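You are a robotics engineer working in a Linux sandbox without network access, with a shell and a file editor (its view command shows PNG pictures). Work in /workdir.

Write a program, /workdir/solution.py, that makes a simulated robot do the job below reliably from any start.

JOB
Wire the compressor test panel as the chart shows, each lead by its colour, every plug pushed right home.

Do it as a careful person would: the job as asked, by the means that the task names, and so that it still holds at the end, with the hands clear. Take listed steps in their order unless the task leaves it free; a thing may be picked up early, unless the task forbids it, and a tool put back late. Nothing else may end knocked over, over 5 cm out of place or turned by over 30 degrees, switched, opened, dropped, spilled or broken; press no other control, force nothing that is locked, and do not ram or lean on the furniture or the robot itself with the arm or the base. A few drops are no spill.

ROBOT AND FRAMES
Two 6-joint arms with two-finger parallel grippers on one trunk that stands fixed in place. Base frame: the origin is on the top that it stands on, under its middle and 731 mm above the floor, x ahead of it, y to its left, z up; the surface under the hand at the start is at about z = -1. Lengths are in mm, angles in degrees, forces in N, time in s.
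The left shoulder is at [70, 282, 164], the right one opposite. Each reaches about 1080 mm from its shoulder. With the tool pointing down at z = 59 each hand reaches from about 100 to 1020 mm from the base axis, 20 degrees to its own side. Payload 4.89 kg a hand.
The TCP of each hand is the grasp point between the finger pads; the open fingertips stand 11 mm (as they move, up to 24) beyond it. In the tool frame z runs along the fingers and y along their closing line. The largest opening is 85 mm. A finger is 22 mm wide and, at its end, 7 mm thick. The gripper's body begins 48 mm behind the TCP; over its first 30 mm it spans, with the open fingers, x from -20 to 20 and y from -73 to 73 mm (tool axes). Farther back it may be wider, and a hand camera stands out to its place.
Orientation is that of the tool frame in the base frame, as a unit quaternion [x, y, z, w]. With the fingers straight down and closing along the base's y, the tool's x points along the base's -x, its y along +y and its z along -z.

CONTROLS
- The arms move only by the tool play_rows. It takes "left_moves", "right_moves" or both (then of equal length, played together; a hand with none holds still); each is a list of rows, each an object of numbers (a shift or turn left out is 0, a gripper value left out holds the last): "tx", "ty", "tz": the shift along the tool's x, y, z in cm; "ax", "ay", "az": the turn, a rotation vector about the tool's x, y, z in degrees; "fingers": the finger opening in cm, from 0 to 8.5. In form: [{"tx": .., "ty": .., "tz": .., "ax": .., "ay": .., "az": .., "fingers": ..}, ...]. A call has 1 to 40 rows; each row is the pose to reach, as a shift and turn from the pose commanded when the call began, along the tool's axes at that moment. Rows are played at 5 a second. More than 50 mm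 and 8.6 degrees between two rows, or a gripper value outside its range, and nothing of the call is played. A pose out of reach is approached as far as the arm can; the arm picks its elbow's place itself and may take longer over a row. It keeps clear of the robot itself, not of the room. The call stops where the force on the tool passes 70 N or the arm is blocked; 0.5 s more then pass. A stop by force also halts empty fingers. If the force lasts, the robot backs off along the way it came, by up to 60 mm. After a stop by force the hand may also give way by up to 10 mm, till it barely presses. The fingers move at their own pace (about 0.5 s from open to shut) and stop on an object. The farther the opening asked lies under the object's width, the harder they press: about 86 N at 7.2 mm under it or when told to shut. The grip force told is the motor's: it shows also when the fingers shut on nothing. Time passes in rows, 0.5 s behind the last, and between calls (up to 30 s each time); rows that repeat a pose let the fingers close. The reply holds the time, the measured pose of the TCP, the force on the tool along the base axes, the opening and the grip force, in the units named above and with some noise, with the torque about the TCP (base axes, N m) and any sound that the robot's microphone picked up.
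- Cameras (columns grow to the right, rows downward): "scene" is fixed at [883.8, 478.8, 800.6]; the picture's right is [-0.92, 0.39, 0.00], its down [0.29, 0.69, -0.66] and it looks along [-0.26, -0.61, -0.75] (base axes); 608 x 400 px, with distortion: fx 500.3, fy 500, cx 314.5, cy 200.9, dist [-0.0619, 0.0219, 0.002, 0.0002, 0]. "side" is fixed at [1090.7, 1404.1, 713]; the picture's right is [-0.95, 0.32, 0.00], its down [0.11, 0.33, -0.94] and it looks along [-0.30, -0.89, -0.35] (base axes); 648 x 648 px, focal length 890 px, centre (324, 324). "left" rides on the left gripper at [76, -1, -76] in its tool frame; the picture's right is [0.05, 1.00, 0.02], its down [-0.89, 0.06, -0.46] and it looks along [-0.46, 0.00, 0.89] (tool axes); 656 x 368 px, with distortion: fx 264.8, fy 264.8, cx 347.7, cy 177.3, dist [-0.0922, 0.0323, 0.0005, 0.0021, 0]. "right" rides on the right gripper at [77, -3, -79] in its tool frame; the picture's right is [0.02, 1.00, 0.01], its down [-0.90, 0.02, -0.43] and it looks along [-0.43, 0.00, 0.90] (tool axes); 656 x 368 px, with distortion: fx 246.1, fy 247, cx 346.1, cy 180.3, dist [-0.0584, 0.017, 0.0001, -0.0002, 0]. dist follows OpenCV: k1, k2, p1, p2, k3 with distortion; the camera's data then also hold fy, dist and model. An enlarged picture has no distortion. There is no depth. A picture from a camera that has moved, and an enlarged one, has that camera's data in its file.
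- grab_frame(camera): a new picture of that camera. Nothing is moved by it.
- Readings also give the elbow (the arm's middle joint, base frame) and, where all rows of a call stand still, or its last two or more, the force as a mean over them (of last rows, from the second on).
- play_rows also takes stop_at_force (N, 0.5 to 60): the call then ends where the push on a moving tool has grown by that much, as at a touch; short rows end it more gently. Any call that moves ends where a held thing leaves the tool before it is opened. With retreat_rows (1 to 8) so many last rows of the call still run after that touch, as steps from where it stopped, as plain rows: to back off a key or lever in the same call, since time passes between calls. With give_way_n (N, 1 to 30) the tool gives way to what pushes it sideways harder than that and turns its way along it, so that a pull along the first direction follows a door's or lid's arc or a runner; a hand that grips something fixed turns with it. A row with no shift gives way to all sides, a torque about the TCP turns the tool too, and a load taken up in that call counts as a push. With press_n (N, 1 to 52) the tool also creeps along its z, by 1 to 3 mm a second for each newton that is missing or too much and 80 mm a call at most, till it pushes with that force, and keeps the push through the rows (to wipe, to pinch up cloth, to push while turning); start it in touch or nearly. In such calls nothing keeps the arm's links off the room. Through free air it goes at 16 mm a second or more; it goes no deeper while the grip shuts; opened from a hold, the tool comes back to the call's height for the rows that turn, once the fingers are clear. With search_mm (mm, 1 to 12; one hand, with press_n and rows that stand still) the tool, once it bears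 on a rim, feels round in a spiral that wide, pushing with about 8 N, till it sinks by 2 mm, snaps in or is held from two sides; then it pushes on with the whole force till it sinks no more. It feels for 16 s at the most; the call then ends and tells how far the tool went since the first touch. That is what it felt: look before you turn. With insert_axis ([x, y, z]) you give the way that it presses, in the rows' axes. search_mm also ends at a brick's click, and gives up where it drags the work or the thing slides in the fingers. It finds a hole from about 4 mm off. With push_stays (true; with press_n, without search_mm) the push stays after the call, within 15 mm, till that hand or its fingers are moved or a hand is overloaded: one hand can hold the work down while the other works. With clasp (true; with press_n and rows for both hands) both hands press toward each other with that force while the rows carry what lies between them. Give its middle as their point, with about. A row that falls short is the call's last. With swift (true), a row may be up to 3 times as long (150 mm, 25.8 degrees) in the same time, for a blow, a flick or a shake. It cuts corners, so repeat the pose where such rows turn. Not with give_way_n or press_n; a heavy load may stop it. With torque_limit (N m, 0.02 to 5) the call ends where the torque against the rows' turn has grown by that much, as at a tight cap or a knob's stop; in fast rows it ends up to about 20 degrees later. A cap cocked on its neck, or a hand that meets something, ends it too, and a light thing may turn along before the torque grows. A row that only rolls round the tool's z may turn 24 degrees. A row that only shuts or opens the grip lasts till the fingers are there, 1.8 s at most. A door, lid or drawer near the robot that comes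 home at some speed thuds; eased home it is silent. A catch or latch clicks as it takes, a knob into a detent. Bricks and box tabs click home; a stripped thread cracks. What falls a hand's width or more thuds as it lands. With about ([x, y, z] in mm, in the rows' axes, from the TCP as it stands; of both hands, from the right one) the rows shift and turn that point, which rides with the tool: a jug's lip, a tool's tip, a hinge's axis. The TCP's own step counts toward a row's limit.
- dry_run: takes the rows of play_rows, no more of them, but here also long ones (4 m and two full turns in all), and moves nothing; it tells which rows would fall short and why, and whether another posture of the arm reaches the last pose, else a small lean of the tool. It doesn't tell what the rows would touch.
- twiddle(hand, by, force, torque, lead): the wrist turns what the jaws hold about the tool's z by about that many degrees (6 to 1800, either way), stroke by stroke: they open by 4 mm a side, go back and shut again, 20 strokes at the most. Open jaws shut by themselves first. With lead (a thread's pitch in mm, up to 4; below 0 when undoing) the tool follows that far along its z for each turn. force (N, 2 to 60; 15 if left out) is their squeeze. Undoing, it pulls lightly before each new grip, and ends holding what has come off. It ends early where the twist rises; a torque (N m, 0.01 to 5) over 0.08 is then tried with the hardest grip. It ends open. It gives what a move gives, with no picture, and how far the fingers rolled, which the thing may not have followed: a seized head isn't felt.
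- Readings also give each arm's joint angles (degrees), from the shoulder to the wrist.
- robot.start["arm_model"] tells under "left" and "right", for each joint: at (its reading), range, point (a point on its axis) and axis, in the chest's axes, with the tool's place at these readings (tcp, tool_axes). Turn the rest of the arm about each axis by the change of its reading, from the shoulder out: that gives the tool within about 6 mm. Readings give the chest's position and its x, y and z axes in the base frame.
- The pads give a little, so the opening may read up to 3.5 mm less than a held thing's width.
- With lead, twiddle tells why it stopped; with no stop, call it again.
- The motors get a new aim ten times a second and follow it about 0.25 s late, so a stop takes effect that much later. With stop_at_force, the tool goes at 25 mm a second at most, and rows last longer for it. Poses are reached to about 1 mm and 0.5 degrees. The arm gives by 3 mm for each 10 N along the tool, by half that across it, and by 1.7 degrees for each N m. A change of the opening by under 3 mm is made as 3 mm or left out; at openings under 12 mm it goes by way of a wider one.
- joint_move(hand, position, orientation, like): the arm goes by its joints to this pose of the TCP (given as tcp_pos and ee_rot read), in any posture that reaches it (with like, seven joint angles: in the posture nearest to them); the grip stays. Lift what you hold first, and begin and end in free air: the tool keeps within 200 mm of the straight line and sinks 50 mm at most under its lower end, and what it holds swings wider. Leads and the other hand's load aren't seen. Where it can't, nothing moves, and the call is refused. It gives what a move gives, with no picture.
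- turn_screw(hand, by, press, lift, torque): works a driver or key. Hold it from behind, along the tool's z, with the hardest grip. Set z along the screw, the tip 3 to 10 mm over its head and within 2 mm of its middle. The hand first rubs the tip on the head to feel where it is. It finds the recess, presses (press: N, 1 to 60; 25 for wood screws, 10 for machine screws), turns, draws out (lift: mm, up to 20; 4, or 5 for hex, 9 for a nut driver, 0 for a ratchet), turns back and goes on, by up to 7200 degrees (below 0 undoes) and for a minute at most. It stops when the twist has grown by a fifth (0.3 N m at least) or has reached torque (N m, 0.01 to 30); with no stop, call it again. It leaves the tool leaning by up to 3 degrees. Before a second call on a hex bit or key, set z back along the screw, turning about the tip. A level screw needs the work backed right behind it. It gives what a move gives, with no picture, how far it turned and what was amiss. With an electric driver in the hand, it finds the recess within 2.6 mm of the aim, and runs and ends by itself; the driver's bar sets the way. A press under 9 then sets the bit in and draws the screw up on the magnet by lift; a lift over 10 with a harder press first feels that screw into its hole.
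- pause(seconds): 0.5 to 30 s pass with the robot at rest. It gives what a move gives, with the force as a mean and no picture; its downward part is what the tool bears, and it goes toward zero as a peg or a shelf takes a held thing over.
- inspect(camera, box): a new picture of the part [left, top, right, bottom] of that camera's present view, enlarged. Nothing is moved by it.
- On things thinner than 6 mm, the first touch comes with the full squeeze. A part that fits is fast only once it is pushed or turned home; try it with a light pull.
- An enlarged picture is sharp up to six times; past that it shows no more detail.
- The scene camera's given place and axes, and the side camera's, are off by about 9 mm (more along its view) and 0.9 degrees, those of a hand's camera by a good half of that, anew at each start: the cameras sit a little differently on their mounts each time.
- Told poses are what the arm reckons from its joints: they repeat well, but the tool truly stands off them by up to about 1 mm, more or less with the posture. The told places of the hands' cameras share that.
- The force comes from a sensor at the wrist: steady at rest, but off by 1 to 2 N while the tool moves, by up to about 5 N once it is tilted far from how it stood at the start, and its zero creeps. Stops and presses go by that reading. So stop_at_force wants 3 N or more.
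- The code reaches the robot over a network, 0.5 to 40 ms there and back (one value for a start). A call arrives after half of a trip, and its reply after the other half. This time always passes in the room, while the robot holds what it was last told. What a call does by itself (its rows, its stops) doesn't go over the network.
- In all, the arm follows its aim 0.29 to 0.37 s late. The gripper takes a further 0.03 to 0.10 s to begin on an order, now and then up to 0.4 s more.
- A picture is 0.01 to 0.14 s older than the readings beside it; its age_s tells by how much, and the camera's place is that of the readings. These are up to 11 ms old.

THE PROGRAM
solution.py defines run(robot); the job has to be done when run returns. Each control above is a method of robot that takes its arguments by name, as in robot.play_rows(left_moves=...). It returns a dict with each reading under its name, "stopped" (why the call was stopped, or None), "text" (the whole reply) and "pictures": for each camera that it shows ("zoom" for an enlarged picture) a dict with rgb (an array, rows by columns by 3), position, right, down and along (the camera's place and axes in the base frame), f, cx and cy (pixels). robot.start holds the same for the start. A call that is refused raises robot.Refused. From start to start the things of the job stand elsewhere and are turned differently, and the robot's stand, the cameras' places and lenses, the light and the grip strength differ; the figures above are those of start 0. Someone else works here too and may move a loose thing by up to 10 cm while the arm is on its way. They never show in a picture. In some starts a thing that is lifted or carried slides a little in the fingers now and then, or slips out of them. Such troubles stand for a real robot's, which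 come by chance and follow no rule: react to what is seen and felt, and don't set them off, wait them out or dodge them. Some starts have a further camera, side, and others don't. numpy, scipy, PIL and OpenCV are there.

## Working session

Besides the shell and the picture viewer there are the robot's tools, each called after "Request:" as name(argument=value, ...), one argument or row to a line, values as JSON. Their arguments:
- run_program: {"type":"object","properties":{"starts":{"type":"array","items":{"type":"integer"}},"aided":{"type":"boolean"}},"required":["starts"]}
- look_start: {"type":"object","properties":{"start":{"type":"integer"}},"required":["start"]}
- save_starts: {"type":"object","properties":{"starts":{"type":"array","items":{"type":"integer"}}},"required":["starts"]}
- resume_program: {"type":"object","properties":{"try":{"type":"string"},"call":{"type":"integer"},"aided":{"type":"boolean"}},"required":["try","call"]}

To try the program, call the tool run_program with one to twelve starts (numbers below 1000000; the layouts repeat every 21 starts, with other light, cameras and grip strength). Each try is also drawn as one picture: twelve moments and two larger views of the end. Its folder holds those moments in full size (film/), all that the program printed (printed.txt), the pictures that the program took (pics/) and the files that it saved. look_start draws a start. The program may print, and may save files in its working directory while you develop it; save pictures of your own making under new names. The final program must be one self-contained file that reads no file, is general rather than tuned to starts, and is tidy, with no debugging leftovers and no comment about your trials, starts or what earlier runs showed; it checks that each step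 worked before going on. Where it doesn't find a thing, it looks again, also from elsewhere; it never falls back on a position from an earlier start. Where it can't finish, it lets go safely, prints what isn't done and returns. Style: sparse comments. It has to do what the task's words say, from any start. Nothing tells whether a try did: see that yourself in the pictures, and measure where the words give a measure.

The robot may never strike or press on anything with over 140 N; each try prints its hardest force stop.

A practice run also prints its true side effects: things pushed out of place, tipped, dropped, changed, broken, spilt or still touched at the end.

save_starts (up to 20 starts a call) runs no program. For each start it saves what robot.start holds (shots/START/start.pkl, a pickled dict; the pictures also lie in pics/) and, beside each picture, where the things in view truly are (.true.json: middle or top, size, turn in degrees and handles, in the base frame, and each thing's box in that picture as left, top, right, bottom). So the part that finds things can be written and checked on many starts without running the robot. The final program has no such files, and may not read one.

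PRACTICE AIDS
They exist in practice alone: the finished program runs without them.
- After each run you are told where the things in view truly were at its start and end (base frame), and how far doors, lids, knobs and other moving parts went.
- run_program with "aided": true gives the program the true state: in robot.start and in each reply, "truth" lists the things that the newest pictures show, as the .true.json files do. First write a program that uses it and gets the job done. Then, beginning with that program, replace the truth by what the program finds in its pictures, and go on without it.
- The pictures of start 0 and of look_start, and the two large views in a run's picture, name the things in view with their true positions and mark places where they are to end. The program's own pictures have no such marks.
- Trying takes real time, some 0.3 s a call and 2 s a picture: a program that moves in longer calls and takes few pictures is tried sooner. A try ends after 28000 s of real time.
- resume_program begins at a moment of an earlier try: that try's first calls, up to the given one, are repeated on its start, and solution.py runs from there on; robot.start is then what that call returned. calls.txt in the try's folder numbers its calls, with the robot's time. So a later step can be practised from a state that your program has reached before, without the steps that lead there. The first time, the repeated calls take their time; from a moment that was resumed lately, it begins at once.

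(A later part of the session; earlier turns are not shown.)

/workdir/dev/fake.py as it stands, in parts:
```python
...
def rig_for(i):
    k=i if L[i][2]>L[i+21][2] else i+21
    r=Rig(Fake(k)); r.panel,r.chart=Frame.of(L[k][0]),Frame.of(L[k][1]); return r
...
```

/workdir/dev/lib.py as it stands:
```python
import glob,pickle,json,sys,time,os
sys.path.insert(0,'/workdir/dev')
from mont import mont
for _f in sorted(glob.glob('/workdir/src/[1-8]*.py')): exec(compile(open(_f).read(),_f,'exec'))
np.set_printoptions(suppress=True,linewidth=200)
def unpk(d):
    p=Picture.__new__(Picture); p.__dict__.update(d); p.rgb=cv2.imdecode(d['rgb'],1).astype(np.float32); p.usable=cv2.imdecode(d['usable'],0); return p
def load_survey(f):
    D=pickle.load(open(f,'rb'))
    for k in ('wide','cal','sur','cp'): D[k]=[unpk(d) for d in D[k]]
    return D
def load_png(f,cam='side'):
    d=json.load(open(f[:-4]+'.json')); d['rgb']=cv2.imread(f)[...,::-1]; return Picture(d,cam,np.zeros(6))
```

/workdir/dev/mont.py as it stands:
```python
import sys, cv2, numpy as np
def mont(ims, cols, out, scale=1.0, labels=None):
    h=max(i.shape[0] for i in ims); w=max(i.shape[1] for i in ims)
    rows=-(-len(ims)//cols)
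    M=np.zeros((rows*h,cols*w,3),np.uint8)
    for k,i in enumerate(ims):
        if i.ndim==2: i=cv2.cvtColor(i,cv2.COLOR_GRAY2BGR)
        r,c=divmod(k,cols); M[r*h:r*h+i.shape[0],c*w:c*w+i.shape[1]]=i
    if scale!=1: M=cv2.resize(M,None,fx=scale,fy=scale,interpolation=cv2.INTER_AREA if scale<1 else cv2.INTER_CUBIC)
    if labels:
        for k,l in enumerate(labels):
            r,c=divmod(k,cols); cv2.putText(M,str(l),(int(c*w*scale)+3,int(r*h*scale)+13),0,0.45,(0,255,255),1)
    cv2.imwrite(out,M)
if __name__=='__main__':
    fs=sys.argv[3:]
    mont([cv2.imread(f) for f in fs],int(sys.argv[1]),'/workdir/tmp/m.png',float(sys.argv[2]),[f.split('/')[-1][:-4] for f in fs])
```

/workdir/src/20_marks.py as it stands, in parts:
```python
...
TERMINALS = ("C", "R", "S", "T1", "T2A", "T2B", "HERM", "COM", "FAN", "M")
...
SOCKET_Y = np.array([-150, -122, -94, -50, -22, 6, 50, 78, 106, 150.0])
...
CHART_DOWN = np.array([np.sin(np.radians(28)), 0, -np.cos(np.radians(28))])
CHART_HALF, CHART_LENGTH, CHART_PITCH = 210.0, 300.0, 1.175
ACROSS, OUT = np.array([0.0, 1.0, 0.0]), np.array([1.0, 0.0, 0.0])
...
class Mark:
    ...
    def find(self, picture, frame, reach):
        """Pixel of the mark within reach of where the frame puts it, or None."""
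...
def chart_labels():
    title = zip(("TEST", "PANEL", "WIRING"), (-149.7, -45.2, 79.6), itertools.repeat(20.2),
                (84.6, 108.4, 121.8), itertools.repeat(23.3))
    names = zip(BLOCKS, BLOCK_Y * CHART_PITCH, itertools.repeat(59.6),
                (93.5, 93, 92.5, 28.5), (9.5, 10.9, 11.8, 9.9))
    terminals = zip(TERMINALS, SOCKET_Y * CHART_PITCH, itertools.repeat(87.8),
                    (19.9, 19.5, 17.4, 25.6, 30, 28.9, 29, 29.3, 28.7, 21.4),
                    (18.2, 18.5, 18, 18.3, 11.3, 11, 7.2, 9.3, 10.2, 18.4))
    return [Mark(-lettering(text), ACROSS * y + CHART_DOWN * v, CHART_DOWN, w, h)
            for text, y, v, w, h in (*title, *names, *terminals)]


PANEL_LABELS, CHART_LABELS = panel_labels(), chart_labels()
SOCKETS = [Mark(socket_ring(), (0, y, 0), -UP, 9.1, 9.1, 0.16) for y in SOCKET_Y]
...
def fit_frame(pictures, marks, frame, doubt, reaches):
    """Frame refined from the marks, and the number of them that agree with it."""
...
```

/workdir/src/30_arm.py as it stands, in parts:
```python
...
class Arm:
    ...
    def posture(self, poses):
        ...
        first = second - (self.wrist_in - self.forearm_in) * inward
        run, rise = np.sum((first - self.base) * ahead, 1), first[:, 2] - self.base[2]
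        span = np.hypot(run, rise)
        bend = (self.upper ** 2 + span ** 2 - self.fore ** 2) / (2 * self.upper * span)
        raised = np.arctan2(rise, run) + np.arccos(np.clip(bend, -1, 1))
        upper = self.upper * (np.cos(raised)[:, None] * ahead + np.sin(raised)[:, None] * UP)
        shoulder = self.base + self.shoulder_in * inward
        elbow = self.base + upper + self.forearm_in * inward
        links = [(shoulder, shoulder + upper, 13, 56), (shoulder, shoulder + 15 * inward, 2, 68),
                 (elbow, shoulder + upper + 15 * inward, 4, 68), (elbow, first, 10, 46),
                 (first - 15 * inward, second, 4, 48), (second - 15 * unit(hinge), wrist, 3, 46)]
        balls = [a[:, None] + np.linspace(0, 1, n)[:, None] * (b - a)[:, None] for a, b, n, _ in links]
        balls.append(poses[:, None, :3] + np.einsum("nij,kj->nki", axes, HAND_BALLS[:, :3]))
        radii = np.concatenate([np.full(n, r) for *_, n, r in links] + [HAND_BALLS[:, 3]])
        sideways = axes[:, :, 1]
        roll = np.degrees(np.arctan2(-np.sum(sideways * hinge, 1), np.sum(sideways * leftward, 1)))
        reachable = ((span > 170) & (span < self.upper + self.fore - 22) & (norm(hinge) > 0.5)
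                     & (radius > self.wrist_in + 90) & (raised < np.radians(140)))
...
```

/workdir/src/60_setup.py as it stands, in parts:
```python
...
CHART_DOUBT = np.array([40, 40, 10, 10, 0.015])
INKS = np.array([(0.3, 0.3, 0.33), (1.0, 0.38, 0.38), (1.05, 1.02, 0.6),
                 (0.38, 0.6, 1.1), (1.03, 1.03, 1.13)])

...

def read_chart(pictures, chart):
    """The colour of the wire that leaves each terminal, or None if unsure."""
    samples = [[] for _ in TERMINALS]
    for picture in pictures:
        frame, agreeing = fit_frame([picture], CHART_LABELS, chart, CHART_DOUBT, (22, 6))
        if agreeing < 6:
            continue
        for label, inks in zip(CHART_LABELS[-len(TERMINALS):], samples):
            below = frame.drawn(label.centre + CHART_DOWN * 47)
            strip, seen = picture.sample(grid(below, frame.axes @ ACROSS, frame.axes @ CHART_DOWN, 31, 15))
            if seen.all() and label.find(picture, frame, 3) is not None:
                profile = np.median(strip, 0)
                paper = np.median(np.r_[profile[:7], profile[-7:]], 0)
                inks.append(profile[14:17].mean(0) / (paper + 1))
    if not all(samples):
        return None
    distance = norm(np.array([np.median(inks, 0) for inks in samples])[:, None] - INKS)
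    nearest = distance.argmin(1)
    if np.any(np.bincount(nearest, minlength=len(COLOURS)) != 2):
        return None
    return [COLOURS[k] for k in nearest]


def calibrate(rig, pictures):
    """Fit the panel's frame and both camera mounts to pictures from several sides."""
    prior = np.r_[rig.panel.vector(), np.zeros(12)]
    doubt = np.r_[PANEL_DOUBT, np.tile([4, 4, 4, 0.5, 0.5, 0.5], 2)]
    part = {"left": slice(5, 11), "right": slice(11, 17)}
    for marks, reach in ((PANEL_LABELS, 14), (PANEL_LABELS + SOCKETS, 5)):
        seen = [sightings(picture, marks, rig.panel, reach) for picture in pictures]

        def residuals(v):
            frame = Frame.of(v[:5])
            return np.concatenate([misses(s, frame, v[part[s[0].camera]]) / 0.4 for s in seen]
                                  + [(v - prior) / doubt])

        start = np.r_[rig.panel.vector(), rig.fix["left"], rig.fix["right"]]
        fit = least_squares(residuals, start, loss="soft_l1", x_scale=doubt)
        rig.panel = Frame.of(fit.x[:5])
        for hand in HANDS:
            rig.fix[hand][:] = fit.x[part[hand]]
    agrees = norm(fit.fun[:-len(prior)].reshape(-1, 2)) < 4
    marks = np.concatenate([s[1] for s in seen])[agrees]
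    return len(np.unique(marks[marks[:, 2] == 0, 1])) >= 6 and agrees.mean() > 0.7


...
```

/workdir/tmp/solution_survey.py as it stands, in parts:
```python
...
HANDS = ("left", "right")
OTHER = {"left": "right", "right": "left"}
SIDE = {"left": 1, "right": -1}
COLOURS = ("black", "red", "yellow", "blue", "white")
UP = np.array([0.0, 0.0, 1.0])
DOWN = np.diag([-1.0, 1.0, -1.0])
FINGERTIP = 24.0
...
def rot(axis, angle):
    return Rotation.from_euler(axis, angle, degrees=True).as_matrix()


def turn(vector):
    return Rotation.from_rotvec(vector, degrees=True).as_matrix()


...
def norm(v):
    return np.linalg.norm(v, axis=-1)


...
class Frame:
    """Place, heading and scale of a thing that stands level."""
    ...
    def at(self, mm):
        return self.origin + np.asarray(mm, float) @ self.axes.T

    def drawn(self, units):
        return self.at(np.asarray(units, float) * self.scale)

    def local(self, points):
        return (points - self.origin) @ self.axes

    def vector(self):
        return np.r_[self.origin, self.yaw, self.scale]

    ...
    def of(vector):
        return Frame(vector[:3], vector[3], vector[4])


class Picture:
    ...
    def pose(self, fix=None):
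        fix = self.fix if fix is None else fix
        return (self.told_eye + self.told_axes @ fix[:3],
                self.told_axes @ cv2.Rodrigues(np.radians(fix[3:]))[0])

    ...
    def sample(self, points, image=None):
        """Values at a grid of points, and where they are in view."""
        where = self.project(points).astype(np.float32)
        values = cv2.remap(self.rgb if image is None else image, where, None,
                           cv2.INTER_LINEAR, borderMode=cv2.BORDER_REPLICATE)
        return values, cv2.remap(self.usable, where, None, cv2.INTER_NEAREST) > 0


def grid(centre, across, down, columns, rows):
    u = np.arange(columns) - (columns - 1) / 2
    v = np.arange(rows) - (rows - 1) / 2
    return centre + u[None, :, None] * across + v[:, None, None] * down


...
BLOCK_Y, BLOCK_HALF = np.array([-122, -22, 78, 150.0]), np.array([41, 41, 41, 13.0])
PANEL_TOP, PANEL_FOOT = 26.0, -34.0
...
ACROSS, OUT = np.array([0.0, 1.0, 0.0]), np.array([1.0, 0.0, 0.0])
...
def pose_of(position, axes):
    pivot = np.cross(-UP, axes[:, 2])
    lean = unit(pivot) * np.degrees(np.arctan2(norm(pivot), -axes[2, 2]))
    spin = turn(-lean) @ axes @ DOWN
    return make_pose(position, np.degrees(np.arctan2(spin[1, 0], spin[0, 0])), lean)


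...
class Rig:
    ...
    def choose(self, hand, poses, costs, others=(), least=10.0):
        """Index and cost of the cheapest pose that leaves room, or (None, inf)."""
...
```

View /workdir/tmp/m.png

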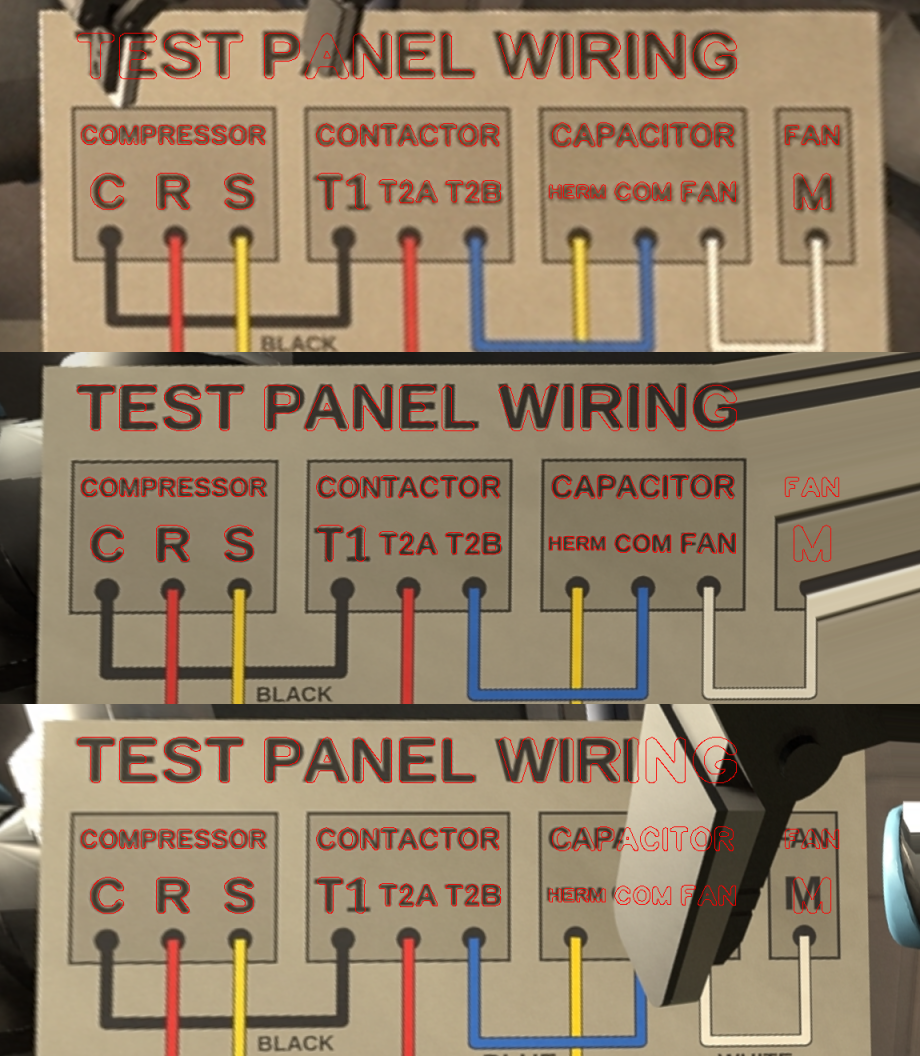

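```bash
cd /workdir && wc runs/00[345]_start0/printed.txt; cut -c1-170 runs/004_start0/printed.txt | head -70
```

```text
   5   77  478 runs/003_start0/printed.txt
  59 1246 5574 runs/004_start0/printed.txt
   0    0    0 runs/005_start0/printed.txt
  64 1323 6052 total
above 7.5 [39.2 91.  70. ] F [ 0.7 -0.4 -0.1] M [0.07 0.1  0.02] 21.6 0.0 [ 0.2  0.1 -5.1] []
near 9.1 [38.5 91.6 -5.1] F [ 0.5 -0.2  0.8] M [0.03 0.09 0.02] 21.6 0.0 [ 0.  -0.3 -5. ] []
touch 12.5 [ 39.   91.3 -15.2] F [ 0.3 -0.9  1.4] M [0.13 0.06 0.01] 21.6 0.6 [-0.3 -0.  -5. ] ["stopped in row 14 (left hand): the force on the tool changed by as much a
[511.1 142.9  34.7]
up 13.8 [ 38.8  91.3 -14.1] F [ 0.4 -0.   0.3] M [0.01 0.06 0.01] 21.6 0.1 [ 0.2  0.2 -5. ] []
[510.9 142.9  35.8]
shut 15.7 [ 38.8  91.3 -14.1] F [ 0.3 -0.3  0.5] M [0.03 0.05 0.01] 12.0 85.7 [ 0.2  0.3 -5. ] []
[510.9 142.9  35.8]
lift 17.3 [52.3 90.8 40.8] F [ 0.3  0.1 -0.4] M [-0.02  0.04  0.01] 12.0 85.8 [ 0.  -0.2 -5. ] []
pre 19.0 [39.8  0.2 19.4] F [0.3 0.7 0.5] M [-0.08  0.07  0.01] 12.0 85.0 [-0.1  0.2 -0.2] []
pre 20.3 [27.5 -0.5 19.3] F [ 0.7 -0.1  0.3] M [0.04 0.1  0.  ] 12.0 85.8 [-0.1  0.2 -0.2] []
in 21.7 [26.8  0.4 19. ] F [ 1.3 -0.6  0.2] M [0.07 0.19 0.01] 12.0 85.8 [-0.1  0.2 -0.2] []
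in 23.1 [25.4 -0.2 19.1] F [ 0.4 -0.6  0.3] M [0.08 0.05 0.02] 12.0 85.9 [-0.1  0.2 -0.2] []
in 24.4 [24.5  0.3 18.8] F [ 0.5 -0.3  0.9] M [0.04 0.07 0.01] 12.0 85.5 [-0.1  0.2 -0.2] []
in 25.7 [23.5  0.1 18.7] F [ 0.7 -0.4  0.5] M [0.06 0.11 0.01] 12.0 86.1 [-0.1  0.2 -0.2] []
in 27.0 [22.7  0.6 18.5] F [ 0.7 -0.1  0.6] M [0.03 0.12 0.  ] 12.0 86.0 [-0.1  0.2 -0.2] []
in 28.3 [21.4 -0.1 18.5] F [ 0.9 -0.1  0. ] M [0.02 0.13 0.  ] 12.0 86.0 [-0.1  0.2 -0.2] []
in 29.6 [21.   0.1 18.8] F [ 2.7 -1.4  0.6] M [-0.01  0.06  0.03] 12.0 85.8 [-0.2  0.1 -0.1] []
in 31.0 [20.1 -1.1 19.8] F [ 3.2 -2.2  2. ] M [0.02 0.06 0.04] 12.0 86.3 [ 0.  -0.2  0.1] []
in 32.3 [19.7 -0.7 19.9] F [ 5.1 -3.   1.2] M [-0.06  0.05  0.07] 12.0 85.5 [-0.1 -0.3  0.1] []
in 33.6 [19.3 -0.7 19.9] F [ 6.3 -3.1  0.8] M [-0.08  0.04  0.08] 12.0 85.7 [-0.1 -0.5  0.1] []
in 34.9 [18.8 -0.8 20.2] F [ 8.3 -4.7  0.4] M [-0.07  0.    0.11] 12.0 85.6 [-0.2 -0.5  0.2] []
in 36.2 [18.3 -1.  20.3] F [ 9.4 -2.8  0.5] M [ 0.05 -0.01  0.06] 12.0 85.8 [ 0.  -0.6  0.1] []
in 37.5 [17.6 -1.1 20.2] F [11.7 -4.   0.2] M [ 0.05 -0.08  0.07] 12.0 85.5 [ 0.  -0.8  0.1] []
in 38.9 [17.3 -1.1 20.3] F [12.5 -4.1 -0.1] M [ 0.   -0.12  0.08] 12.0 85.6 [-0.1 -0.8  0.2] []
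in 40.2 [16.  -0.6 20.3] F [12.9 -4.6 -0.1] M [-0.01 -0.08  0.09] 12.0 85.9 [-0.1 -0.8  0.2] []
in 41.5 [15.6 -0.6 20.3] F [13.2 -3.8  0.2] M [-0.   -0.05  0.09] 12.0 85.7 [-0.1 -0.8  0.2] []
in 42.8 [13.8 -0.3 20.1] F [12.2 -2.1  0.3] M [ 0.08 -0.19  0.04] 12.0 85.4 [ 0.  -0.8  0.1] []
in 44.1 [13.4 -0.2 20.3] F [12.3 -0.8  0.5] M [ 0.03 -0.24  0.01] 12.0 86.2 [ 0.1 -0.8 -0.1] []
in 45.4 [12.2 -0.2 20.1] F [13.1 -0.8  1. ] M [ 0.05 -0.14  0.01] 12.0 86.0 [ 0.1 -0.8 -0.1] []
in 46.8 [11.5  0.2 20.2] F [13.2 -0.6  0.5] M [ 0.03 -0.13  0.01] 12.0 85.9 [ 0.1 -0.8 -0.1] []
in 48.1 [10.6  0.2 20.2] F [13.  -0.8  0.5] M [ 0.08 -0.15  0.  ] 12.0 85.3 [ 0.1 -0.8 -0.1] []
in 49.4 [ 9.1  0.3 20.3] F [13.8  0.3  1.1] M [ 0.21 -0.1  -0.02] 12.0 85.8 [ 0.3 -0.8 -0.1] []
in 50.7 [ 9.1  0.3 20.3] F [13.8  0.8  0.9] M [ 0.16 -0.1  -0.02] 12.0 85.4 [ 0.3 -0.8 -0.1] []
in 52.0 [ 7.2  0.5 20.1] F [13.3  1.4  1.2] M [ 0.07 -0.15 -0.03] 12.0 86.1 [ 0.3 -0.9 -0.1] []
out 53.4 [ 7.2  0.5 20.1] F [11.4  1.2  1.4] M [ 0.07 -0.08 -0.03] 12.0 85.4 [ 0.2 -0.7 -0.1] []
out 54.7 [ 7.2  0.5 20. ] F [9.1 2.5 2.3] M [ 0.07 -0.04 -0.06] 12.0 85.3 [ 0.4 -0.4 -0.2] []
out 56.0 [ 7.2  0.5 19.9] F [5.6 1.  3. ] M [ 0.1   0.03 -0.03] 12.0 85.3 [ 0.2 -0.3 -0.2] []
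out 57.3 [ 7.3  0.4 19.8] F [3.3 2.6 4. ] M [ 0.1   0.11 -0.06] 12.0 85.3 [ 0.3 -0.1 -0.2] []
out 58.6 [ 7.4  0.5 19.7] F [-0.4  1.5  4.7] M [ 0.1   0.19 -0.04] 12.0 85.8 [ 0.2  0.1 -0.2] []
out 60.0 [ 7.4  0.4 19.6] F [-3.4  3.4  5.4] M [ 0.09  0.29 -0.07] 12.0 85.5 [ 0.3  0.4 -0.3] []
out 61.3 [ 7.7  0.4 19.3] F [-7.4  2.4  6.2] M [ 0.07  0.38 -0.05] 12.0 85.6 [ 0.2  0.6 -0.3] []
out 62.6 [ 7.8  0.3 19.2] F [-10.3   3.7   6.8] M [ 0.13  0.41 -0.08] 12.0 86.2 [ 0.2  0.8 -0.3] []
out 63.9 [ 7.9  0.3 19.2] F [-11.5   1.2   7. ] M [ 0.08  0.48 -0.02] 12.0 86.0 [ 0.2  0.8 -0.2] []
out 65.2 [12.3  0.4 19.4] F [-1.2  1.9  4.7] M [ 0.07  0.18 -0.05] 12.0 85.7 [ 0.2  0.2 -0.2] []
out 66.5 [14.3 -0.3 18.4] F [-0.4 -0.5  0.4] M [ 0.09 -0.04  0.  ] 12.0 85.9 [ 0.1 -0.1 -0.1] []
out 67.8 [15.6  0.1 18.5] F [-0.1  0.   0. ] M [-0.   -0.02 -0.01] 12.0 85.5 [ 0.1 -0.1 -0.1] []
out 69.1 [16.4 -0.4 18.2] F [ 0.3  0.1 -0.3] M [-0.02  0.04  0.  ] 12.0 86.0 [ 0.1 -0.1 -0.1] []
out 70.5 [17.3 -0.2 18.8] F [ 0.7 -0.2 -0.4] M [0.03 0.12 0.  ] 12.0 85.4 [ 0.1 -0.1 -0.1] []
out 71.8 [18.3 -0.5 18.8] F [ 0.9 -0.  -0.4] M [0.01 0.14 0.  ] 12.0 85.7 [ 0.1 -0.1 -0.1] []
out 73.1 [19.5 -0.1 18.8] F [ 0.5 -0.   0. ] M [ 0.01  0.08 -0.01] 12.0 86.0 [ 0.1 -0.1 -0.1] []
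out 74.4 [20.4 -0.4 18.5] F [-0.  -0.3  0. ] M [ 0.05 -0.   -0.01] 12.0 86.1 [ 0.1 -0.1 -0.1] []
out 75.7 [21.7  0.  18.5] F [ 0.2 -0.6 -0.2] M [ 0.07  0.04 -0.01] 12.0 85.4 [ 0.1 -0.1 -0.1] []
out 77.0 [21.7 -0.1 18.5] F [ 0.3 -0.6 -0.4] M [0.08 0.04 0.  ] 12.0 85.5 [ 0.1 -0.1 -0.1] []
out 78.3 [23.2  0.2 18.5] F [ 0.3 -0.2  0.5] M [ 0.02  0.04 -0.01] 12.0 85.7 [ 0.1 -0.1 -0.1] []
out 79.6 [24.1 -0.2 18.5] F [ 0.2 -0.2  0.5] M [0.03 0.05 0.  ] 12.0 85.1 [ 0.1 -0.1 -0.1] []
out 80.9 [25.  -0.5 18.1] F [ 0.2 -0.1  0.1] M [0.02 0.05 0.  ] 12.0 85.8 [ 0.1 -0.1 -0.1] []
out 82.3 [26.2 -0.1 19.2] F [ 0.2 -0.7  0.1] M [0.09 0.04 0.  ] 12.0 85.7 [ 0.1 -0.1 -0.1] []
out 83.6 [27.3 -0.5 19.1] F [ 0.2 -0.3  0.5] M [0.03 0.04 0.01] 12.0 85.5 [ 0.1 -0.1 -0.1] []
```

```bash
cd /workdir && python - <<'E'
import re
def sub(f,a,b):
    s=open(f).read(); assert s.count(a)==1,(f,a,s.count(a)); open(f,'w').write(s.replace(a,b))
sub('src/30_arm.py','''        links = [(shoulder, shoulder + upper, 13, 56), (shoulder, shoulder + 15 * inward, 2, 68),
                 (elbow,''','''        links = [(shoulder, shoulder + 0.3 * upper, 7, 64), (shoulder + 0.38 * upper, shoulder + upper, 9, 57),
                 (self.base, shoulder + 15 * inward, 4, 64),
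                 (elbow,''')
sub('src/20_marks.py','''CHART_DOWN * v, CHART_DOWN, w, h)''','''CHART_DOWN * v, CHART_DOWN, w, h, 0.8)''')
s=open('src/60_setup.py').read()
a=s.index('def read_chart'); b=s.index('def calibrate')
s=s[:a]+'''def wire_ink(picture, frame, terminal):
    """Colour of the wire under a terminal's dot against the paper; None if it is hidden."""
    middle = frame.drawn(ACROSS * SOCKET_Y[terminal] * CHART_PITCH + CHART_DOWN * 122)
    patch, seen = picture.sample(grid(middle, frame.axes @ ACROSS, frame.axes @ CHART_DOWN, 25, 45))
    profile = np.median(patch[-13:], 0)
    inks = profile / (np.median(profile, 0) + 1)
    column = 8 + int(np.argmax(np.convolve(norm(inks - 1), np.ones(5), "same")[8:17]))
    dot = patch[3:11, column - 2:column + 3].mean((1, 2)).min() / np.median(profile.mean(1))
    even = norm(inks[np.abs(np.arange(25) - column) > 5] - 1).max() < 0.2
    return inks[column - 1:column + 2].mean(0) if seen.all() and even and dot < 0.65 else None


def read_chart(pictures, chart):
    """The colour of the wire that leaves each terminal, or None if unsure."""
    fits = [fit_frame([picture], CHART_LABELS, chart, CHART_DOUBT, (22, 6)) for picture in pictures]
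    wiring = []
    for terminal in range(len(TERMINALS)):
        inks = [wire_ink(picture, frame, terminal)
                for picture, (frame, agreeing) in zip(pictures, fits) if agreeing >= 6]
        inks = [ink for ink in inks if ink is not None]
        if not inks:
            return None
        wiring.append(COLOURS[np.argmin(norm(np.median(inks, 0) - INKS))])
    return wiring if all(wiring.count(colour) in (0, 2) for colour in COLOURS) else None


'''+s[b:]
s=s.replace('''INKS = np.array([(0.3, 0.3, 0.33), (1.0, 0.38, 0.38), (1.05, 1.02, 0.6),
                 (0.38, 0.6, 1.1), (1.03, 1.03, 1.13)])''','''INKS = np.array([(0.37, 0.37, 0.37), (1.12, 0.44, 0.45), (1.22, 1.18, 0.5),
                 (0.41, 0.65, 1.15), (1.1, 1.13, 1.2)])''')
open('src/60_setup.py','w').write(s)
E
cat > /tmp/t.py <<'E'
import sys; sys.path.insert(0,'/workdir/dev')
from lib import *
D=load_survey('/workdir/runs/007_start12/d.pkl'); chart=Frame.of(D['chart'])
for picture in D['cp']:
    frame, agreeing = fit_frame([picture], CHART_LABELS, chart, CHART_DOUBT, (22, 6)); print(picture.camera,frame.vector().round(1),agreeing)
    print([None if (i:=wire_ink(picture,frame,k)) is None else i.round(2).tolist() for k in range(10)])
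print(read_chart(D['cp'],chart))
f,n=fit_frame(D['cp'][2:],CHART_LABELS,chart,CHART_DOUBT,(22,6)); print(f.vector(),n,f.at([0,-210,0]))
panel=Frame.of(D['panel'])
marks=PANEL_LABELS+SOCKETS
for m in marks:
    o=[]
    for p in D['cal']:
        q=m.find(p,panel,4)
        if q is None: continue
        eye,axes=p.pose(); d=axes@np.r_[(q-p.centre)/p.focal,1]; c=panel.drawn(m.centre); n=panel.axes@np.cross(m.down,ACROSS)
        x=eye+d*((c-eye)@n)/(d@n); l=(x-c)@panel.axes/panel.scale; o.append((l@ACROSS,l@m.down))
    print(m.centre,len(o),np.mean(o,0).round(2) if o else '',np.std(o,0).round(2) if o else '')
E
python /tmp/t.py
```

```text
scene [177.  -86.3 275.7 -10.3   1. ] 14
[[0.3400000035762787, 0.33000001311302185, 0.3199999928474426], [1.1200000047683716, 0.44999998807907104, 0.44999998807907104], [1.159999966621399, 1.1399999856948853, 0.550000011920929], [0.3400000035762787, 0.33000001311302185, 0.3100000023841858], [1.090000033378601, 0.44999998807907104, 0.44999998807907104], [0.41999998688697815, 0.6200000047683716, 1.0800000429153442], None, [0.4399999976158142, 0.6200000047683716, 1.059999942779541], [1.2599999904632568, 1.3799999952316284, 1.5299999713897705], [1.2400000095367432, 1.3300000429153442, 1.4700000286102295]]
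scene [174.4 -83.2 273.  -10.2   1. ] 9
[[0.3400000035762787, 0.33000001311302185, 0.3700000047683716], [1.2200000286102295, 0.4099999964237213, 0.41999998688697815], [1.350000023841858, 1.2699999809265137, 0.41999998688697815], [0.3400000035762787, 0.3400000035762787, 0.3700000047683716], None, None, None, None, None, [1.3300000429153442, 1.3899999856948853, 1.4800000190734863]]
left [179.2 -81.5 257.3 -13.2   1. ] 7
[[0.3400000035762787, 0.3400000035762787, 0.36000001430511475], [1.190000057220459, 0.4300000071525574, 0.44999998807907104], [1.2999999523162842, 1.25, 0.4699999988079071], [0.3400000035762787, 0.3499999940395355, 0.3700000047683716], [1.25, 0.4099999964237213, 0.4399999976158142], [0.36000001430511475, 0.6800000071525574, 1.3200000524520874], None, None, None, None]
right [178.8 -81.5 257.3 -13.2   1. ] 0
[None, None, None, [0.38999998569488525, 0.38999998569488525, 0.4099999964237213], [1.0499999523162842, 0.550000011920929, 0.5600000023841858], None, None, None, None, None]
None
[179.16723119 -81.50325937 257.25351525 -13.21516401   0.99849146] 7 [ 131.1594396  -285.9421303   257.25351525]
[ -25. -122.   26.] 2 [-0.04  0.13] [0.01 0.09]
[-25. -22.  26.] 4 [-0.12  0.16] [0.05 0.19]
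[-25.  78.  26.] 4 [-0.    0.11] [0.11 0.15]
[-25. 150.  26.] 3 [0.05 0.19] [0.03 0.08]
[ -12. -148.   26.] 2 [0.07 0.08] [0.   0.03]
[ -12. -122.   26.] 2 [0.11 0.24] [0.02 0.06]
[-12. -96.  26.] 5 [-0.11  0.15] [0.14 0.25]
[-12.  -48.4  26. ] 6 [-0.02  0.1 ] [0.06 0.2 ]
[-12. -22.  26.] 6 [-0.02  0.21] [0.06 0.18]
[-12.   4.  26.] 5 [-0.15  0.21] [0.06 0.21]
[-12.  52.  26.] 6 [0.23 0.13] [0.16 0.21]
[-12.  78.  26.] 5 [0.02 0.03] [0.12 0.2 ]
[-12. 104.  26.] 4 [-0.04  0.21] [0.12 0.14]
[-12. 150.  26.] 3 [ 0.07 -0.08] [0.02 0.04]
[   0. -150.    0.] 1 [ 0.35 -1.6 ] [0. 0.]
[   0. -122.    0.] 1 [ 0.17 -1.6 ] [0. 0.]
[  0. -94.   0.] 2 [ 0.33 -1.2 ] [0.34 0.64]
[  0. -50.   0.] 3 [-0.12 -1.27] [0.36 0.55]
[  0. -22.   0.] 1 [ 0.49 -0.64] [0. 0.]
[0. 6. 0.] 1 [ 0.48 -0.64] [0. 0.]
[ 0. 50.  0.] 2 [ 0.38 -0.67] [0.04 0.01]
[ 0. 78.  0.] 1 [ 0.41 -0.67] [0. 0.]
[  0. 106.   0.] 1 [ 0.4  -0.68] [0. 0.]
[  0. 150.   0.] 1 [ 0.27 -0.72] [0. 0.]
```

```bash
cd /workdir && python - <<'E'
def sub(f,a,b):
    s=open(f).read(); assert s.count(a)==1,(f,a,s.count(a)); open(f,'w').write(s.replace(a,b))
sub('src/60_setup.py','(0.41, 0.65, 1.15), (1.1, 1.13, 1.2)','(0.41, 0.65, 1.15), (1.25, 1.3, 1.4)')
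sub('src/60_setup.py','and dot < 0.65','and dot < 0.8')
E
cat > src/70_work.py <<'E'


# ------------------------------------------------------------- the wiring

OVERHEAD = ((70, 110, 290), (75, 60, -35), 0)
ASIDE = ((70, 260, 190), (-10, 90, 20), -65)
FACING = ((170, 170, 170), (-20, 80, 20), -155)
NOSE, CARRY = 15.5, 70.0


def grasp_pose(plug, scale):
    heading = np.degrees(np.arctan2(-plug.way[1], -plug.way[0]))
    axes = rot("z", heading) @ DOWN @ rot("y", np.degrees(np.arcsin(plug.way[2])))
    return pose_of(plug.centre - axes @ [NOSE - BODY * scale / 2, 0, FINGERTIP - 5], axes)


def raised(pose, height):
    return pose + [0, 0, height, 0, 0, 0]


def socket_pose(panel, socket, held, gap, roll):
    """Tool pose with the held plug in line with the socket, its body gap short of the face."""
    axes = panel.axes @ rot("x", roll) @ DOWN @ rot("y", np.degrees(np.arcsin(held.way[2])))
    centre = panel.at([gap + BODY * panel.scale / 2, SOCKET_Y[socket] * panel.scale, 0])
    return pose_of(centre - axes @ held.centre, axes)


def holding_pose(panel, y, roll, pitch, yaw):
    axes = panel.axes @ turn([roll, pitch, 0]) @ rot("z", yaw) @ DOWN
    corner = 11 * abs(axes[2, 0]) + 7 * abs(axes[2, 1])
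    return pose_of(panel.drawn([-18, y, PANEL_TOP]) + corner * UP - FINGERTIP * axes[:, 2], axes)


def plan_push(rig, hand, socket):
    """Cost, the pushing hand's roll and the other hand's hold for a socket."""
    panel, side = rig.panel, SIDE[hand]
    held = Plug(None, np.array([NOSE - BODY * panel.scale / 2, 0, FINGERTIP - 5]), OUT)
    spots = [y + d for y, half in zip(BLOCK_Y, BLOCK_HALF) for d in {13 - half, 0, half - 13}]
    holds = [(y, side * roll, pitch, yaw) for y in spots if 40 < side * (SOCKET_Y[socket] - y) < 200
             or 0 <= side * (SOCKET_Y[socket] - y) <= 40 and abs(y) == 150
             for roll, pitch in ((0, 0), (12, 0), (22, 0), (30, 0), (15, -15), (22, -22), (10, -30), (20, 15))
             for yaw in (0, 45, -45, 90, -90)]
    best = (np.inf, None, None)
    if not holds:
        return best
    poses = [holding_pose(panel, *hold) for hold in holds]
    costs = np.array([0.5 * abs(y - SOCKET_Y[socket]) + 0.03 * (roll ** 2 + pitch ** 2) + abs(yaw) / 9
                      for y, roll, pitch, yaw in holds])
    for roll in (0, 10, 20, 30, 40):
        push = [socket_pose(panel, socket, held, gap, -side * roll) for gap in (-3, 25, 50)]
        room = rig.room(hand, push).min()
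        own = 0.06 * roll ** 2 + max(40 - room, 0) ** 2 / 10
        if room > 8 and own < best[0]:
            index, cost = rig.choose(OTHER[hand], poses, costs, push[:2], 4)
            if own + cost < best[0]:
                best = (own + cost, -side * roll, holds[index])
    return best
E
cat > src/50_plugs.py <<'E'


# ---------------------------------------------------------------- the plugs

BODY, PIN, GIRTH = 22.0, 8.5, 10.0


class Plug:
    """Middle of the plug's body and the way its pin points."""

    def __init__(self, colour, centre, way):
        self.colour, self.centre, self.way = colour, centre, way
E
cat > dev/t_plan.py <<'E'
from fake import *
def true_plugs(things):
    out=[]
    for t in things:
        if 'plug' in t['name']:
            a=np.radians(t['yaw']+90); w=np.array([np.cos(a),np.sin(a),0])
            if w[0]>0.3: w=-w
            if not any(norm(p.centre-t['centre'])<3 for p in out): out.append(Plug(t['name'].split()[0],np.array(t['centre'])-0.9*w,w))
    return out
def plugs_of(i):
    return true_plugs([t for k in (i,i+21) for f in glob.glob(f'/workdir/shots/{k}/pics/*.true.json') for t in json.load(open(f))['things']])
if __name__=='__main__':
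  for i in range(20):
    rig=rig_for(i); t=time.time()
    for h in HANDS:
        o=[]
        for k in range(10):
            c,r,hold=plan_push(rig,h,k)
            o.append('     --      ' if hold is None else '%3d:%2d/%3d/%2d'%(c,abs(r),abs(hold[0]-SOCKET_Y[k]),np.hypot(hold[1],hold[2])))
        P=sorted(plugs_of(i),key=lambda p:rig.panel.local(p.centre)[1])
        print(i,h[0],*o,'|',*[f'{p.colour[:3]}{int(g)}' for p in P if (g:=rig.room(h,grasp_pose(p,1.17))[0])<10])
  print(time.time()-t)
E
cd dev && python t_plan.py
```

```text
Traceback (most recent call last):
  File "/workdir/dev/t_plan.py", line 14, in <module>
    rig=rig_for(i); t=time.time()
  File "/workdir/dev/fake.py", line 17, in rig_for
    r=Rig(Fake(k)); r.panel,r.chart=Frame.of(L[k][0]),Frame.of(L[k][1]); return r
  File "/workdir/src/40_rig.py", line 35, in __init__
    self.aim = {hand: self.measured(hand) for hand in HANDS}
                      ~~~~~~~~~~~~~^^^^^^
  File "/workdir/src/40_rig.py", line 52, in measured
    return self.unwound(hand, pose_of(self.state[hand + "_tcp_pos"], axes))
           ~~~~~~~~~~~~^^^^^^^^^^^^^^^^^^^^^^^^^^^^^^^^^^^^^^^^^^^^^^^^^^^^
  File "/workdir/src/40_rig.py", line 46, in unwound
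    roll = self.arms[hand].posture(result)[3]
           ~~~~~~~~~~~~~~~~~~~~~~~^^^^^^^^
  File "/workdir/src/30_arm.py", line 69, in posture
    balls = [a[:, None] + np.linspace(0, 1, n)[:, None] * (b - a)[:, None] for a, b, n, _ in links]
             ~~~~~~~~~~~^~~~~~~~~~~~~~~~~~~~~~~~~~~~~~~~~~~~~~~~~~~~~~~~~~
ValueError: operands could not be broadcast together with shapes (3,1) (1,4,3) 
```

```bash
cd /workdir && sed -i 's/(self.base, shoulder + 15 \* inward, 4, 64)/(self.base + 0 * inward, shoulder + 15 * inward, 4, 64)/' src/30_arm.py && cd dev && python t_plan.py
```

```text
0 l      --            --       161:20/ 56/30  73:10/100/12  68: 0/128/12  68: 0/128/12  73:10/100/12  68: 0/128/12  68: 0/128/12  65:10/100/12 |
0 r  65:10/100/12  68: 0/128/12  73: 0/100/21  68: 0/128/12  68: 0/128/12  73: 0/100/21  73: 0/100/21 103:10/ 72/31 197:20/ 44/31      --       |
1 l      --            --       161:20/ 56/30  73:10/100/12  68: 0/128/12  68: 0/128/12  73:10/100/12  68: 0/128/12  68: 0/128/12  65:10/100/12 |
1 r  65:10/100/12  68: 0/128/12  73: 0/100/21  68: 0/128/12  68: 0/128/12  73: 0/100/21  73: 0/100/21 103:10/ 72/31 197:20/ 44/31      --       |
2 l      --       284:30/ 28/31 161:20/ 56/30  73: 0/100/21  68: 0/128/12  68: 0/128/12  73: 0/100/21  68: 0/128/12  68: 0/128/12  65:10/100/12 | blu0
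2 r  65:10/100/12  68: 0/128/12  73:10/100/12  68: 0/128/12  68: 0/128/12  73: 0/100/21  73: 0/100/21 103:10/ 72/31 197:20/ 44/31      --       | blu0
3 l      --       284:30/ 28/31 161:20/ 56/30  73: 0/100/21  68: 0/128/12  68: 0/128/12  73: 0/100/21  68: 0/128/12  68: 0/128/12  65:10/100/12 | whi1
3 r  65:10/100/12  68: 0/128/12  73: 0/100/21  68: 0/128/12  68: 0/128/12  73: 0/100/21  73: 0/100/21 103:10/ 72/31 197:20/ 44/31      --       | whi1
4 l      --       284:30/ 28/31 148:20/ 56/31  73: 0/100/21  68: 0/128/12  68: 0/128/12  73: 0/100/21  68: 0/128/12  68: 0/128/12  65:10/100/12 | whi6
4 r  95: 0/128/12  80: 0/128/12  77: 0/100/22  68: 0/128/12  68: 0/128/12  73:10/100/12  73: 0/100/21 108:10/ 72/31 197:20/ 44/31      --       | red-3 red9 whi6
5 l      --       284:30/ 28/31 166:10/ 56/31  77:10/100/12  73: 0/128/12  68: 0/128/12  73:10/100/12  68: 0/128/12  68: 0/128/12  65:10/100/12 |
5 r  70: 0/128/12  68: 0/128/12  73: 0/100/21  68: 0/128/12  68: 0/128/12  73: 0/100/21  73: 0/100/21 108:10/ 72/31 197:20/ 44/31      --       |
6 l      --            --       161:20/ 56/30  73:10/100/12  68: 0/128/12  68: 0/128/12  73:10/100/12  68: 0/128/12  68: 0/128/12  65:10/100/12 | blu1
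6 r  68: 0/128/12  68: 0/128/12  73: 0/100/21  68: 0/128/12  68: 0/128/12  73: 0/100/21  73: 0/100/21 103:10/ 72/31 197:20/ 44/31      --       | blu1
7 l      --       284:30/ 28/31 148:20/ 56/31  73: 0/100/21  68: 0/128/12  68: 0/128/12  73:10/100/12  68: 0/128/12  68: 0/128/12  65:10/100/12 | red-20 red-16
7 r  65:10/100/12  68: 0/128/12  73: 0/100/21  68: 0/128/12  68: 0/128/12  73: 0/100/21  73: 0/100/21 113:10/ 72/30 197:20/ 44/31      --       |
8 l      --       284:30/ 28/31 148:20/ 56/31  73: 0/100/21  68: 0/128/12  68: 0/128/12  73: 0/100/21  68: 0/128/12  68: 0/128/12  65:10/100/12 |
8 r  68: 0/128/12  68: 0/128/12  73: 0/100/21  68: 0/128/12  68: 0/128/12  73: 0/100/21  73: 0/100/21 103:10/ 72/31 197:20/ 44/31      --       |
9 l      --       284:30/ 28/31 148:20/ 56/31  73: 0/100/21  68: 0/128/12  68: 0/128/12  73: 0/100/21  68: 0/128/12  68: 0/128/12  65:10/100/12 |
9 r  88: 0/128/12  74: 0/128/12  73: 0/100/22  68: 0/128/12  68: 0/128/12  73: 0/100/21  73: 0/100/21 103:10/ 72/31 197:20/ 44/31      --       |
10 l      --       284:30/ 28/31 148:20/ 56/31  73: 0/100/21  68: 0/128/12  68: 0/128/12  73:10/100/12  68: 0/128/12  68: 0/128/12  69:10/100/12 | red6 red6
10 r  65:10/100/12  68: 0/128/12  73:10/100/12  69: 0/128/12  73:10/100/12  75:10/100/12  73:10/100/12 113:10/ 72/30 201:20/ 44/31      --       |
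11 l      --            --       161:20/ 56/30  73:10/100/12  68: 0/128/12  68: 0/128/12  73:10/100/12  68: 0/128/12  68: 0/128/12  65:10/100/12 |
11 r  66:10/100/12  68: 0/128/12  73: 0/100/21  68: 0/128/12  68: 0/128/12  73: 0/100/21  73: 0/100/21 103:10/ 72/31 197:20/ 44/31      --       |
12 l      --            --            --       195:20/ 72/ 0 167:10/100/ 0 119:10/100/ 0  93:10/100/ 0  77: 0/100/21  73: 0/100/21  67:10/100/12 | red-12 red-9 red-500
12 r      --            --            --            --            --            --       167: 0/100/22 239: 0/ 72/30      --            --       | red-43 red-42 red-44 blu-22 blu-19 whi-15 whi-21 bla-10 bla-11 yel6
13 l      --            --            --       179:20/ 72/ 0 140:10/100/ 0 101:10/100/ 0  82: 0/100/21  73: 0/100/21  73: 0/100/21  65:10/100/12 |
13 r      --            --            --            --       170: 0/128/12 147: 0/100/21 121: 0/100/21 160:10/ 72/31 259:20/ 44/31      --       | red-33 red-30 blu-12 blu-9 whi5 bla1 bla4 yel5
14 l      --       284:30/ 28/31 148:20/ 56/31  73: 0/100/21  68: 0/128/12  68: 0/128/12  73: 0/100/21  68: 0/128/12  69: 0/128/12  87: 0/100/21 | yel0 yel1
14 r  65:10/100/12  68: 0/128/12  73: 0/100/21  68: 0/128/12  68: 0/128/12  73: 0/100/21  73: 0/100/21 103:10/ 72/31 197:20/ 44/31      --       | yel-10 yel-7
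15 l      --            --       262:30/ 56/ 0 142:10/100/ 0  98:10/100/ 0  93:10/100/ 0  73: 0/100/21  73: 0/100/21  70: 0/128/12  65:10/100/12 | red-500 red-500 yel5
15 r      --            --            --       158: 0/128/12 130: 0/128/12 119: 0/100/22 104: 0/100/22 150:10/ 72/30 263:20/ 44/30      --       | red-37 red-38 red-16 blu-19 blu-8 bla8 yel5
16 l      --       284:30/ 28/31 161:20/ 56/30  73:10/100/12  68: 0/128/12  68: 0/128/12  73:10/100/12  68: 0/128/12  68: 0/128/12  65:10/100/12 |
16 r  65:10/100/12  68: 0/128/12  73:10/100/12  68: 0/128/12  68: 0/128/12  73:10/100/12  73: 0/100/21 108:10/ 72/31 201:20/ 44/31      --       |
17 l      --       284:30/ 28/31 148:20/ 56/31  73: 0/100/21  68: 0/128/12  68: 0/128/12  73:10/100/12  68: 0/128/12  68: 0/128/12  65:10/100/12 | red-9 red4
17 r  65:10/100/12  68: 0/128/12  73: 0/100/21  68: 0/128/12  68: 0/128/12  73:10/100/12  73:10/100/12 113:10/ 72/30 225:20/ 44/30      --       |
18 l      --            --       206:20/ 56/12  93:10/100/ 0  88: 0/128/ 0  78: 0/128/ 0  73: 0/100/21  68: 0/128/12  68: 0/128/12  73: 0/100/21 | blu7
18 r      --       127: 0/128/12 101: 0/100/21  72: 0/128/12  68: 0/128/12  73: 0/100/21  73: 0/100/21 103:10/ 72/31 197:20/ 44/31      --       | red-12 red-4 blu7 blu8
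19 l      --            --       161:20/ 56/30  73: 0/100/21  68: 0/128/12  68: 0/128/12  73:10/100/12  68: 0/128/12  68: 0/128/12  65:10/100/12 | red-500
19 r  66:10/100/12  68: 0/128/12  73: 0/100/21  68: 0/128/12  68: 0/128/12  73: 0/100/21  73: 0/100/21 103:10/ 72/31 197:20/ 44/31      --       |
0.5219161510467529
```

```bash
cd /workdir/dev && cat > /tmp/t.py <<'E'
import sys; sys.path.insert(0,'/workdir/dev')
from t_plan import *
for i in range(20):
    T=[t for k in (i,i+21) for f in glob.glob(f'/workdir/shots/{k}/pics/*.true.json') for t in json.load(open(f))['things']]
    p=[t for t in T if 'panel' in t['name']]; c=[t for t in T if 'chart' in t['name']]; pl=[t for t in T if 'plug' in t['name']]
    rig=rig_for(i)
    print(i,p and (p[0]['centre'],p[0]['size'],p[0]['yaw']),c and (c[0]['centre'],c[0]['size'],c[0]['yaw']),pl[0]['size'],len(plugs_of(i)),rig.panel.vector().round(2),rig.chart.vector().round())
E
python /tmp/t.py
```

```text
0 ([441.0, -12.0, 46.0], [432.0, 84.0, 70.0], 93.0) [] [12.0, 12.0, 44.0] 10 [473.56   7.63  48.     3.     1.17] [220. -41. 251.   3.   1.]
1 ([413.0, -57.0, 47.0], [463.0, 90.0, 75.0], 99.0) [] [13.0, 13.0, 47.0] 10 [438.   -43.23  48.     9.     1.17] [ 201. -126.  273.    9.    1.]
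2 ([435.0, 5.0, 40.0], [414.0, 81.0, 67.0], 95.0) [] [12.0, 12.0, 42.0] 11 [472.57  12.2   48.     6.     1.17] [212. -90. 264.   0.   1.]
3 ([433.0, -31.0, 44.0], [461.0, 90.0, 75.0], 102.0) [] [13.0, 13.0, 47.0] 10 [477.69 -20.08  48.    12.     1.17] [ 180. -104.  247.   24.    1.]
4 ([425.0, -53.0, 38.0], [433.0, 85.0, 70.0], 95.0) [] [12.0, 12.0, 44.0] 10 [463.15 -22.96  48.     3.     1.17] [191. -52. 278.  -9.   1.]
5 [] [] [12.0, 12.0, 45.0] 11 [330.89 -84.78  48.    33.     1.17] [ 133. -219.  258.   33.    1.]
6 ([303.0, -60.0, 43.0], [466.0, 91.0, 76.0], 123.0) [] [13.0, 13.0, 47.0] 10 [334.68 -46.55  48.    33.     1.17] [ 145. -227.  264.   39.    1.]
7 ([408.0, -69.0, 38.0], [414.0, 81.0, 67.0], 103.0) [] [12.0, 12.0, 42.0] 10 [447.46 -51.04  48.    12.     1.17] [174. -25. 264.  12.   1.]
8 ([309.0, -58.0, 45.0], [406.0, 79.0, 66.0], 130.0) [] [11.0, 11.0, 41.0] 11 [347.78 -34.48  48.    39.     1.17] [ 154. -246.  258.   33.    1.]
9 ([420.0, -68.0, 49.0], [456.0, 89.0, 74.0], 94.0) [] [13.0, 13.0, 46.0] 11 [451.52 -74.48  48.     6.     1.17] [ 184. -143.  269.   -6.    1.]
10 ([420.0, -59.0, 38.0], [412.0, 80.0, 67.0], 106.0) [] [11.0, 11.0, 42.0] 11 [445.38 -71.37  48.    18.     1.17] [ 210. -116.  267.    6.    1.]
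11 ([392.0, -110.0, 44.0], [404.0, 79.0, 66.0], 91.0) [] [11.0, 11.0, 41.0] 10 [420.   -99.    48.     0.     1.17] [ 169. -141.  251.    6.    1.]
12 ([407.0, -173.0, 39.0], [418.0, 82.0, 68.0], 84.0) ([215.0, -94.0, 126.0], [420.0, 193.0, 265.0], 78.0) [12.0, 12.0, 42.0] 11 [ 438.99 -159.5    48.     -6.      1.17] [168. -73. 269. -12.   1.]
13 ([385.0, -146.0, 40.0], [407.0, 80.0, 66.0], 83.0) [] [11.0, 11.0, 41.0] 10 [ 416.38 -145.05   48.     -6.      1.17] [ 139. -121.  258.   -6.    1.]
14 ([436.0, 39.0, 44.0], [436.0, 85.0, 71.0], 86.0) [] [12.0, 12.0, 44.0] 12 [464.41  46.93  48.    -3.     1.17] [178.  51. 273.   3.   1.]
15 ([398.0, -175.0, 42.0], [460.0, 90.0, 75.0], 81.0) [] [13.0, 13.0, 47.0] 11 [ 436.66 -157.02   48.     -9.      1.17] [190. -73. 262. -15.   1.]
16 ([422.0, -76.0, 37.0], [420.0, 82.0, 68.0], 99.0) [] [12.0, 12.0, 42.0] 11 [453.61 -65.06  48.     9.     1.17] [ 212. -100.  269.    3.    1.]
17 [] [] [11.0, 11.0, 40.0] 10 [440.84 -87.66  48.     6.     1.17] [187. -11. 269.   6.   1.]
18 [] [] [12.0, 12.0, 44.0] 10 [271.29  -0.05  48.    42.     1.17] [ 111. -272.  262.   42.    1.]
19 ([429.0, -104.0, 36.0], [411.0, 80.0, 67.0], 88.0) [] [11.0, 11.0, 42.0] 10 [ 456.   -123.     48.      0.      1.17] [ 198. -153.  256.    0.    1.]
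```

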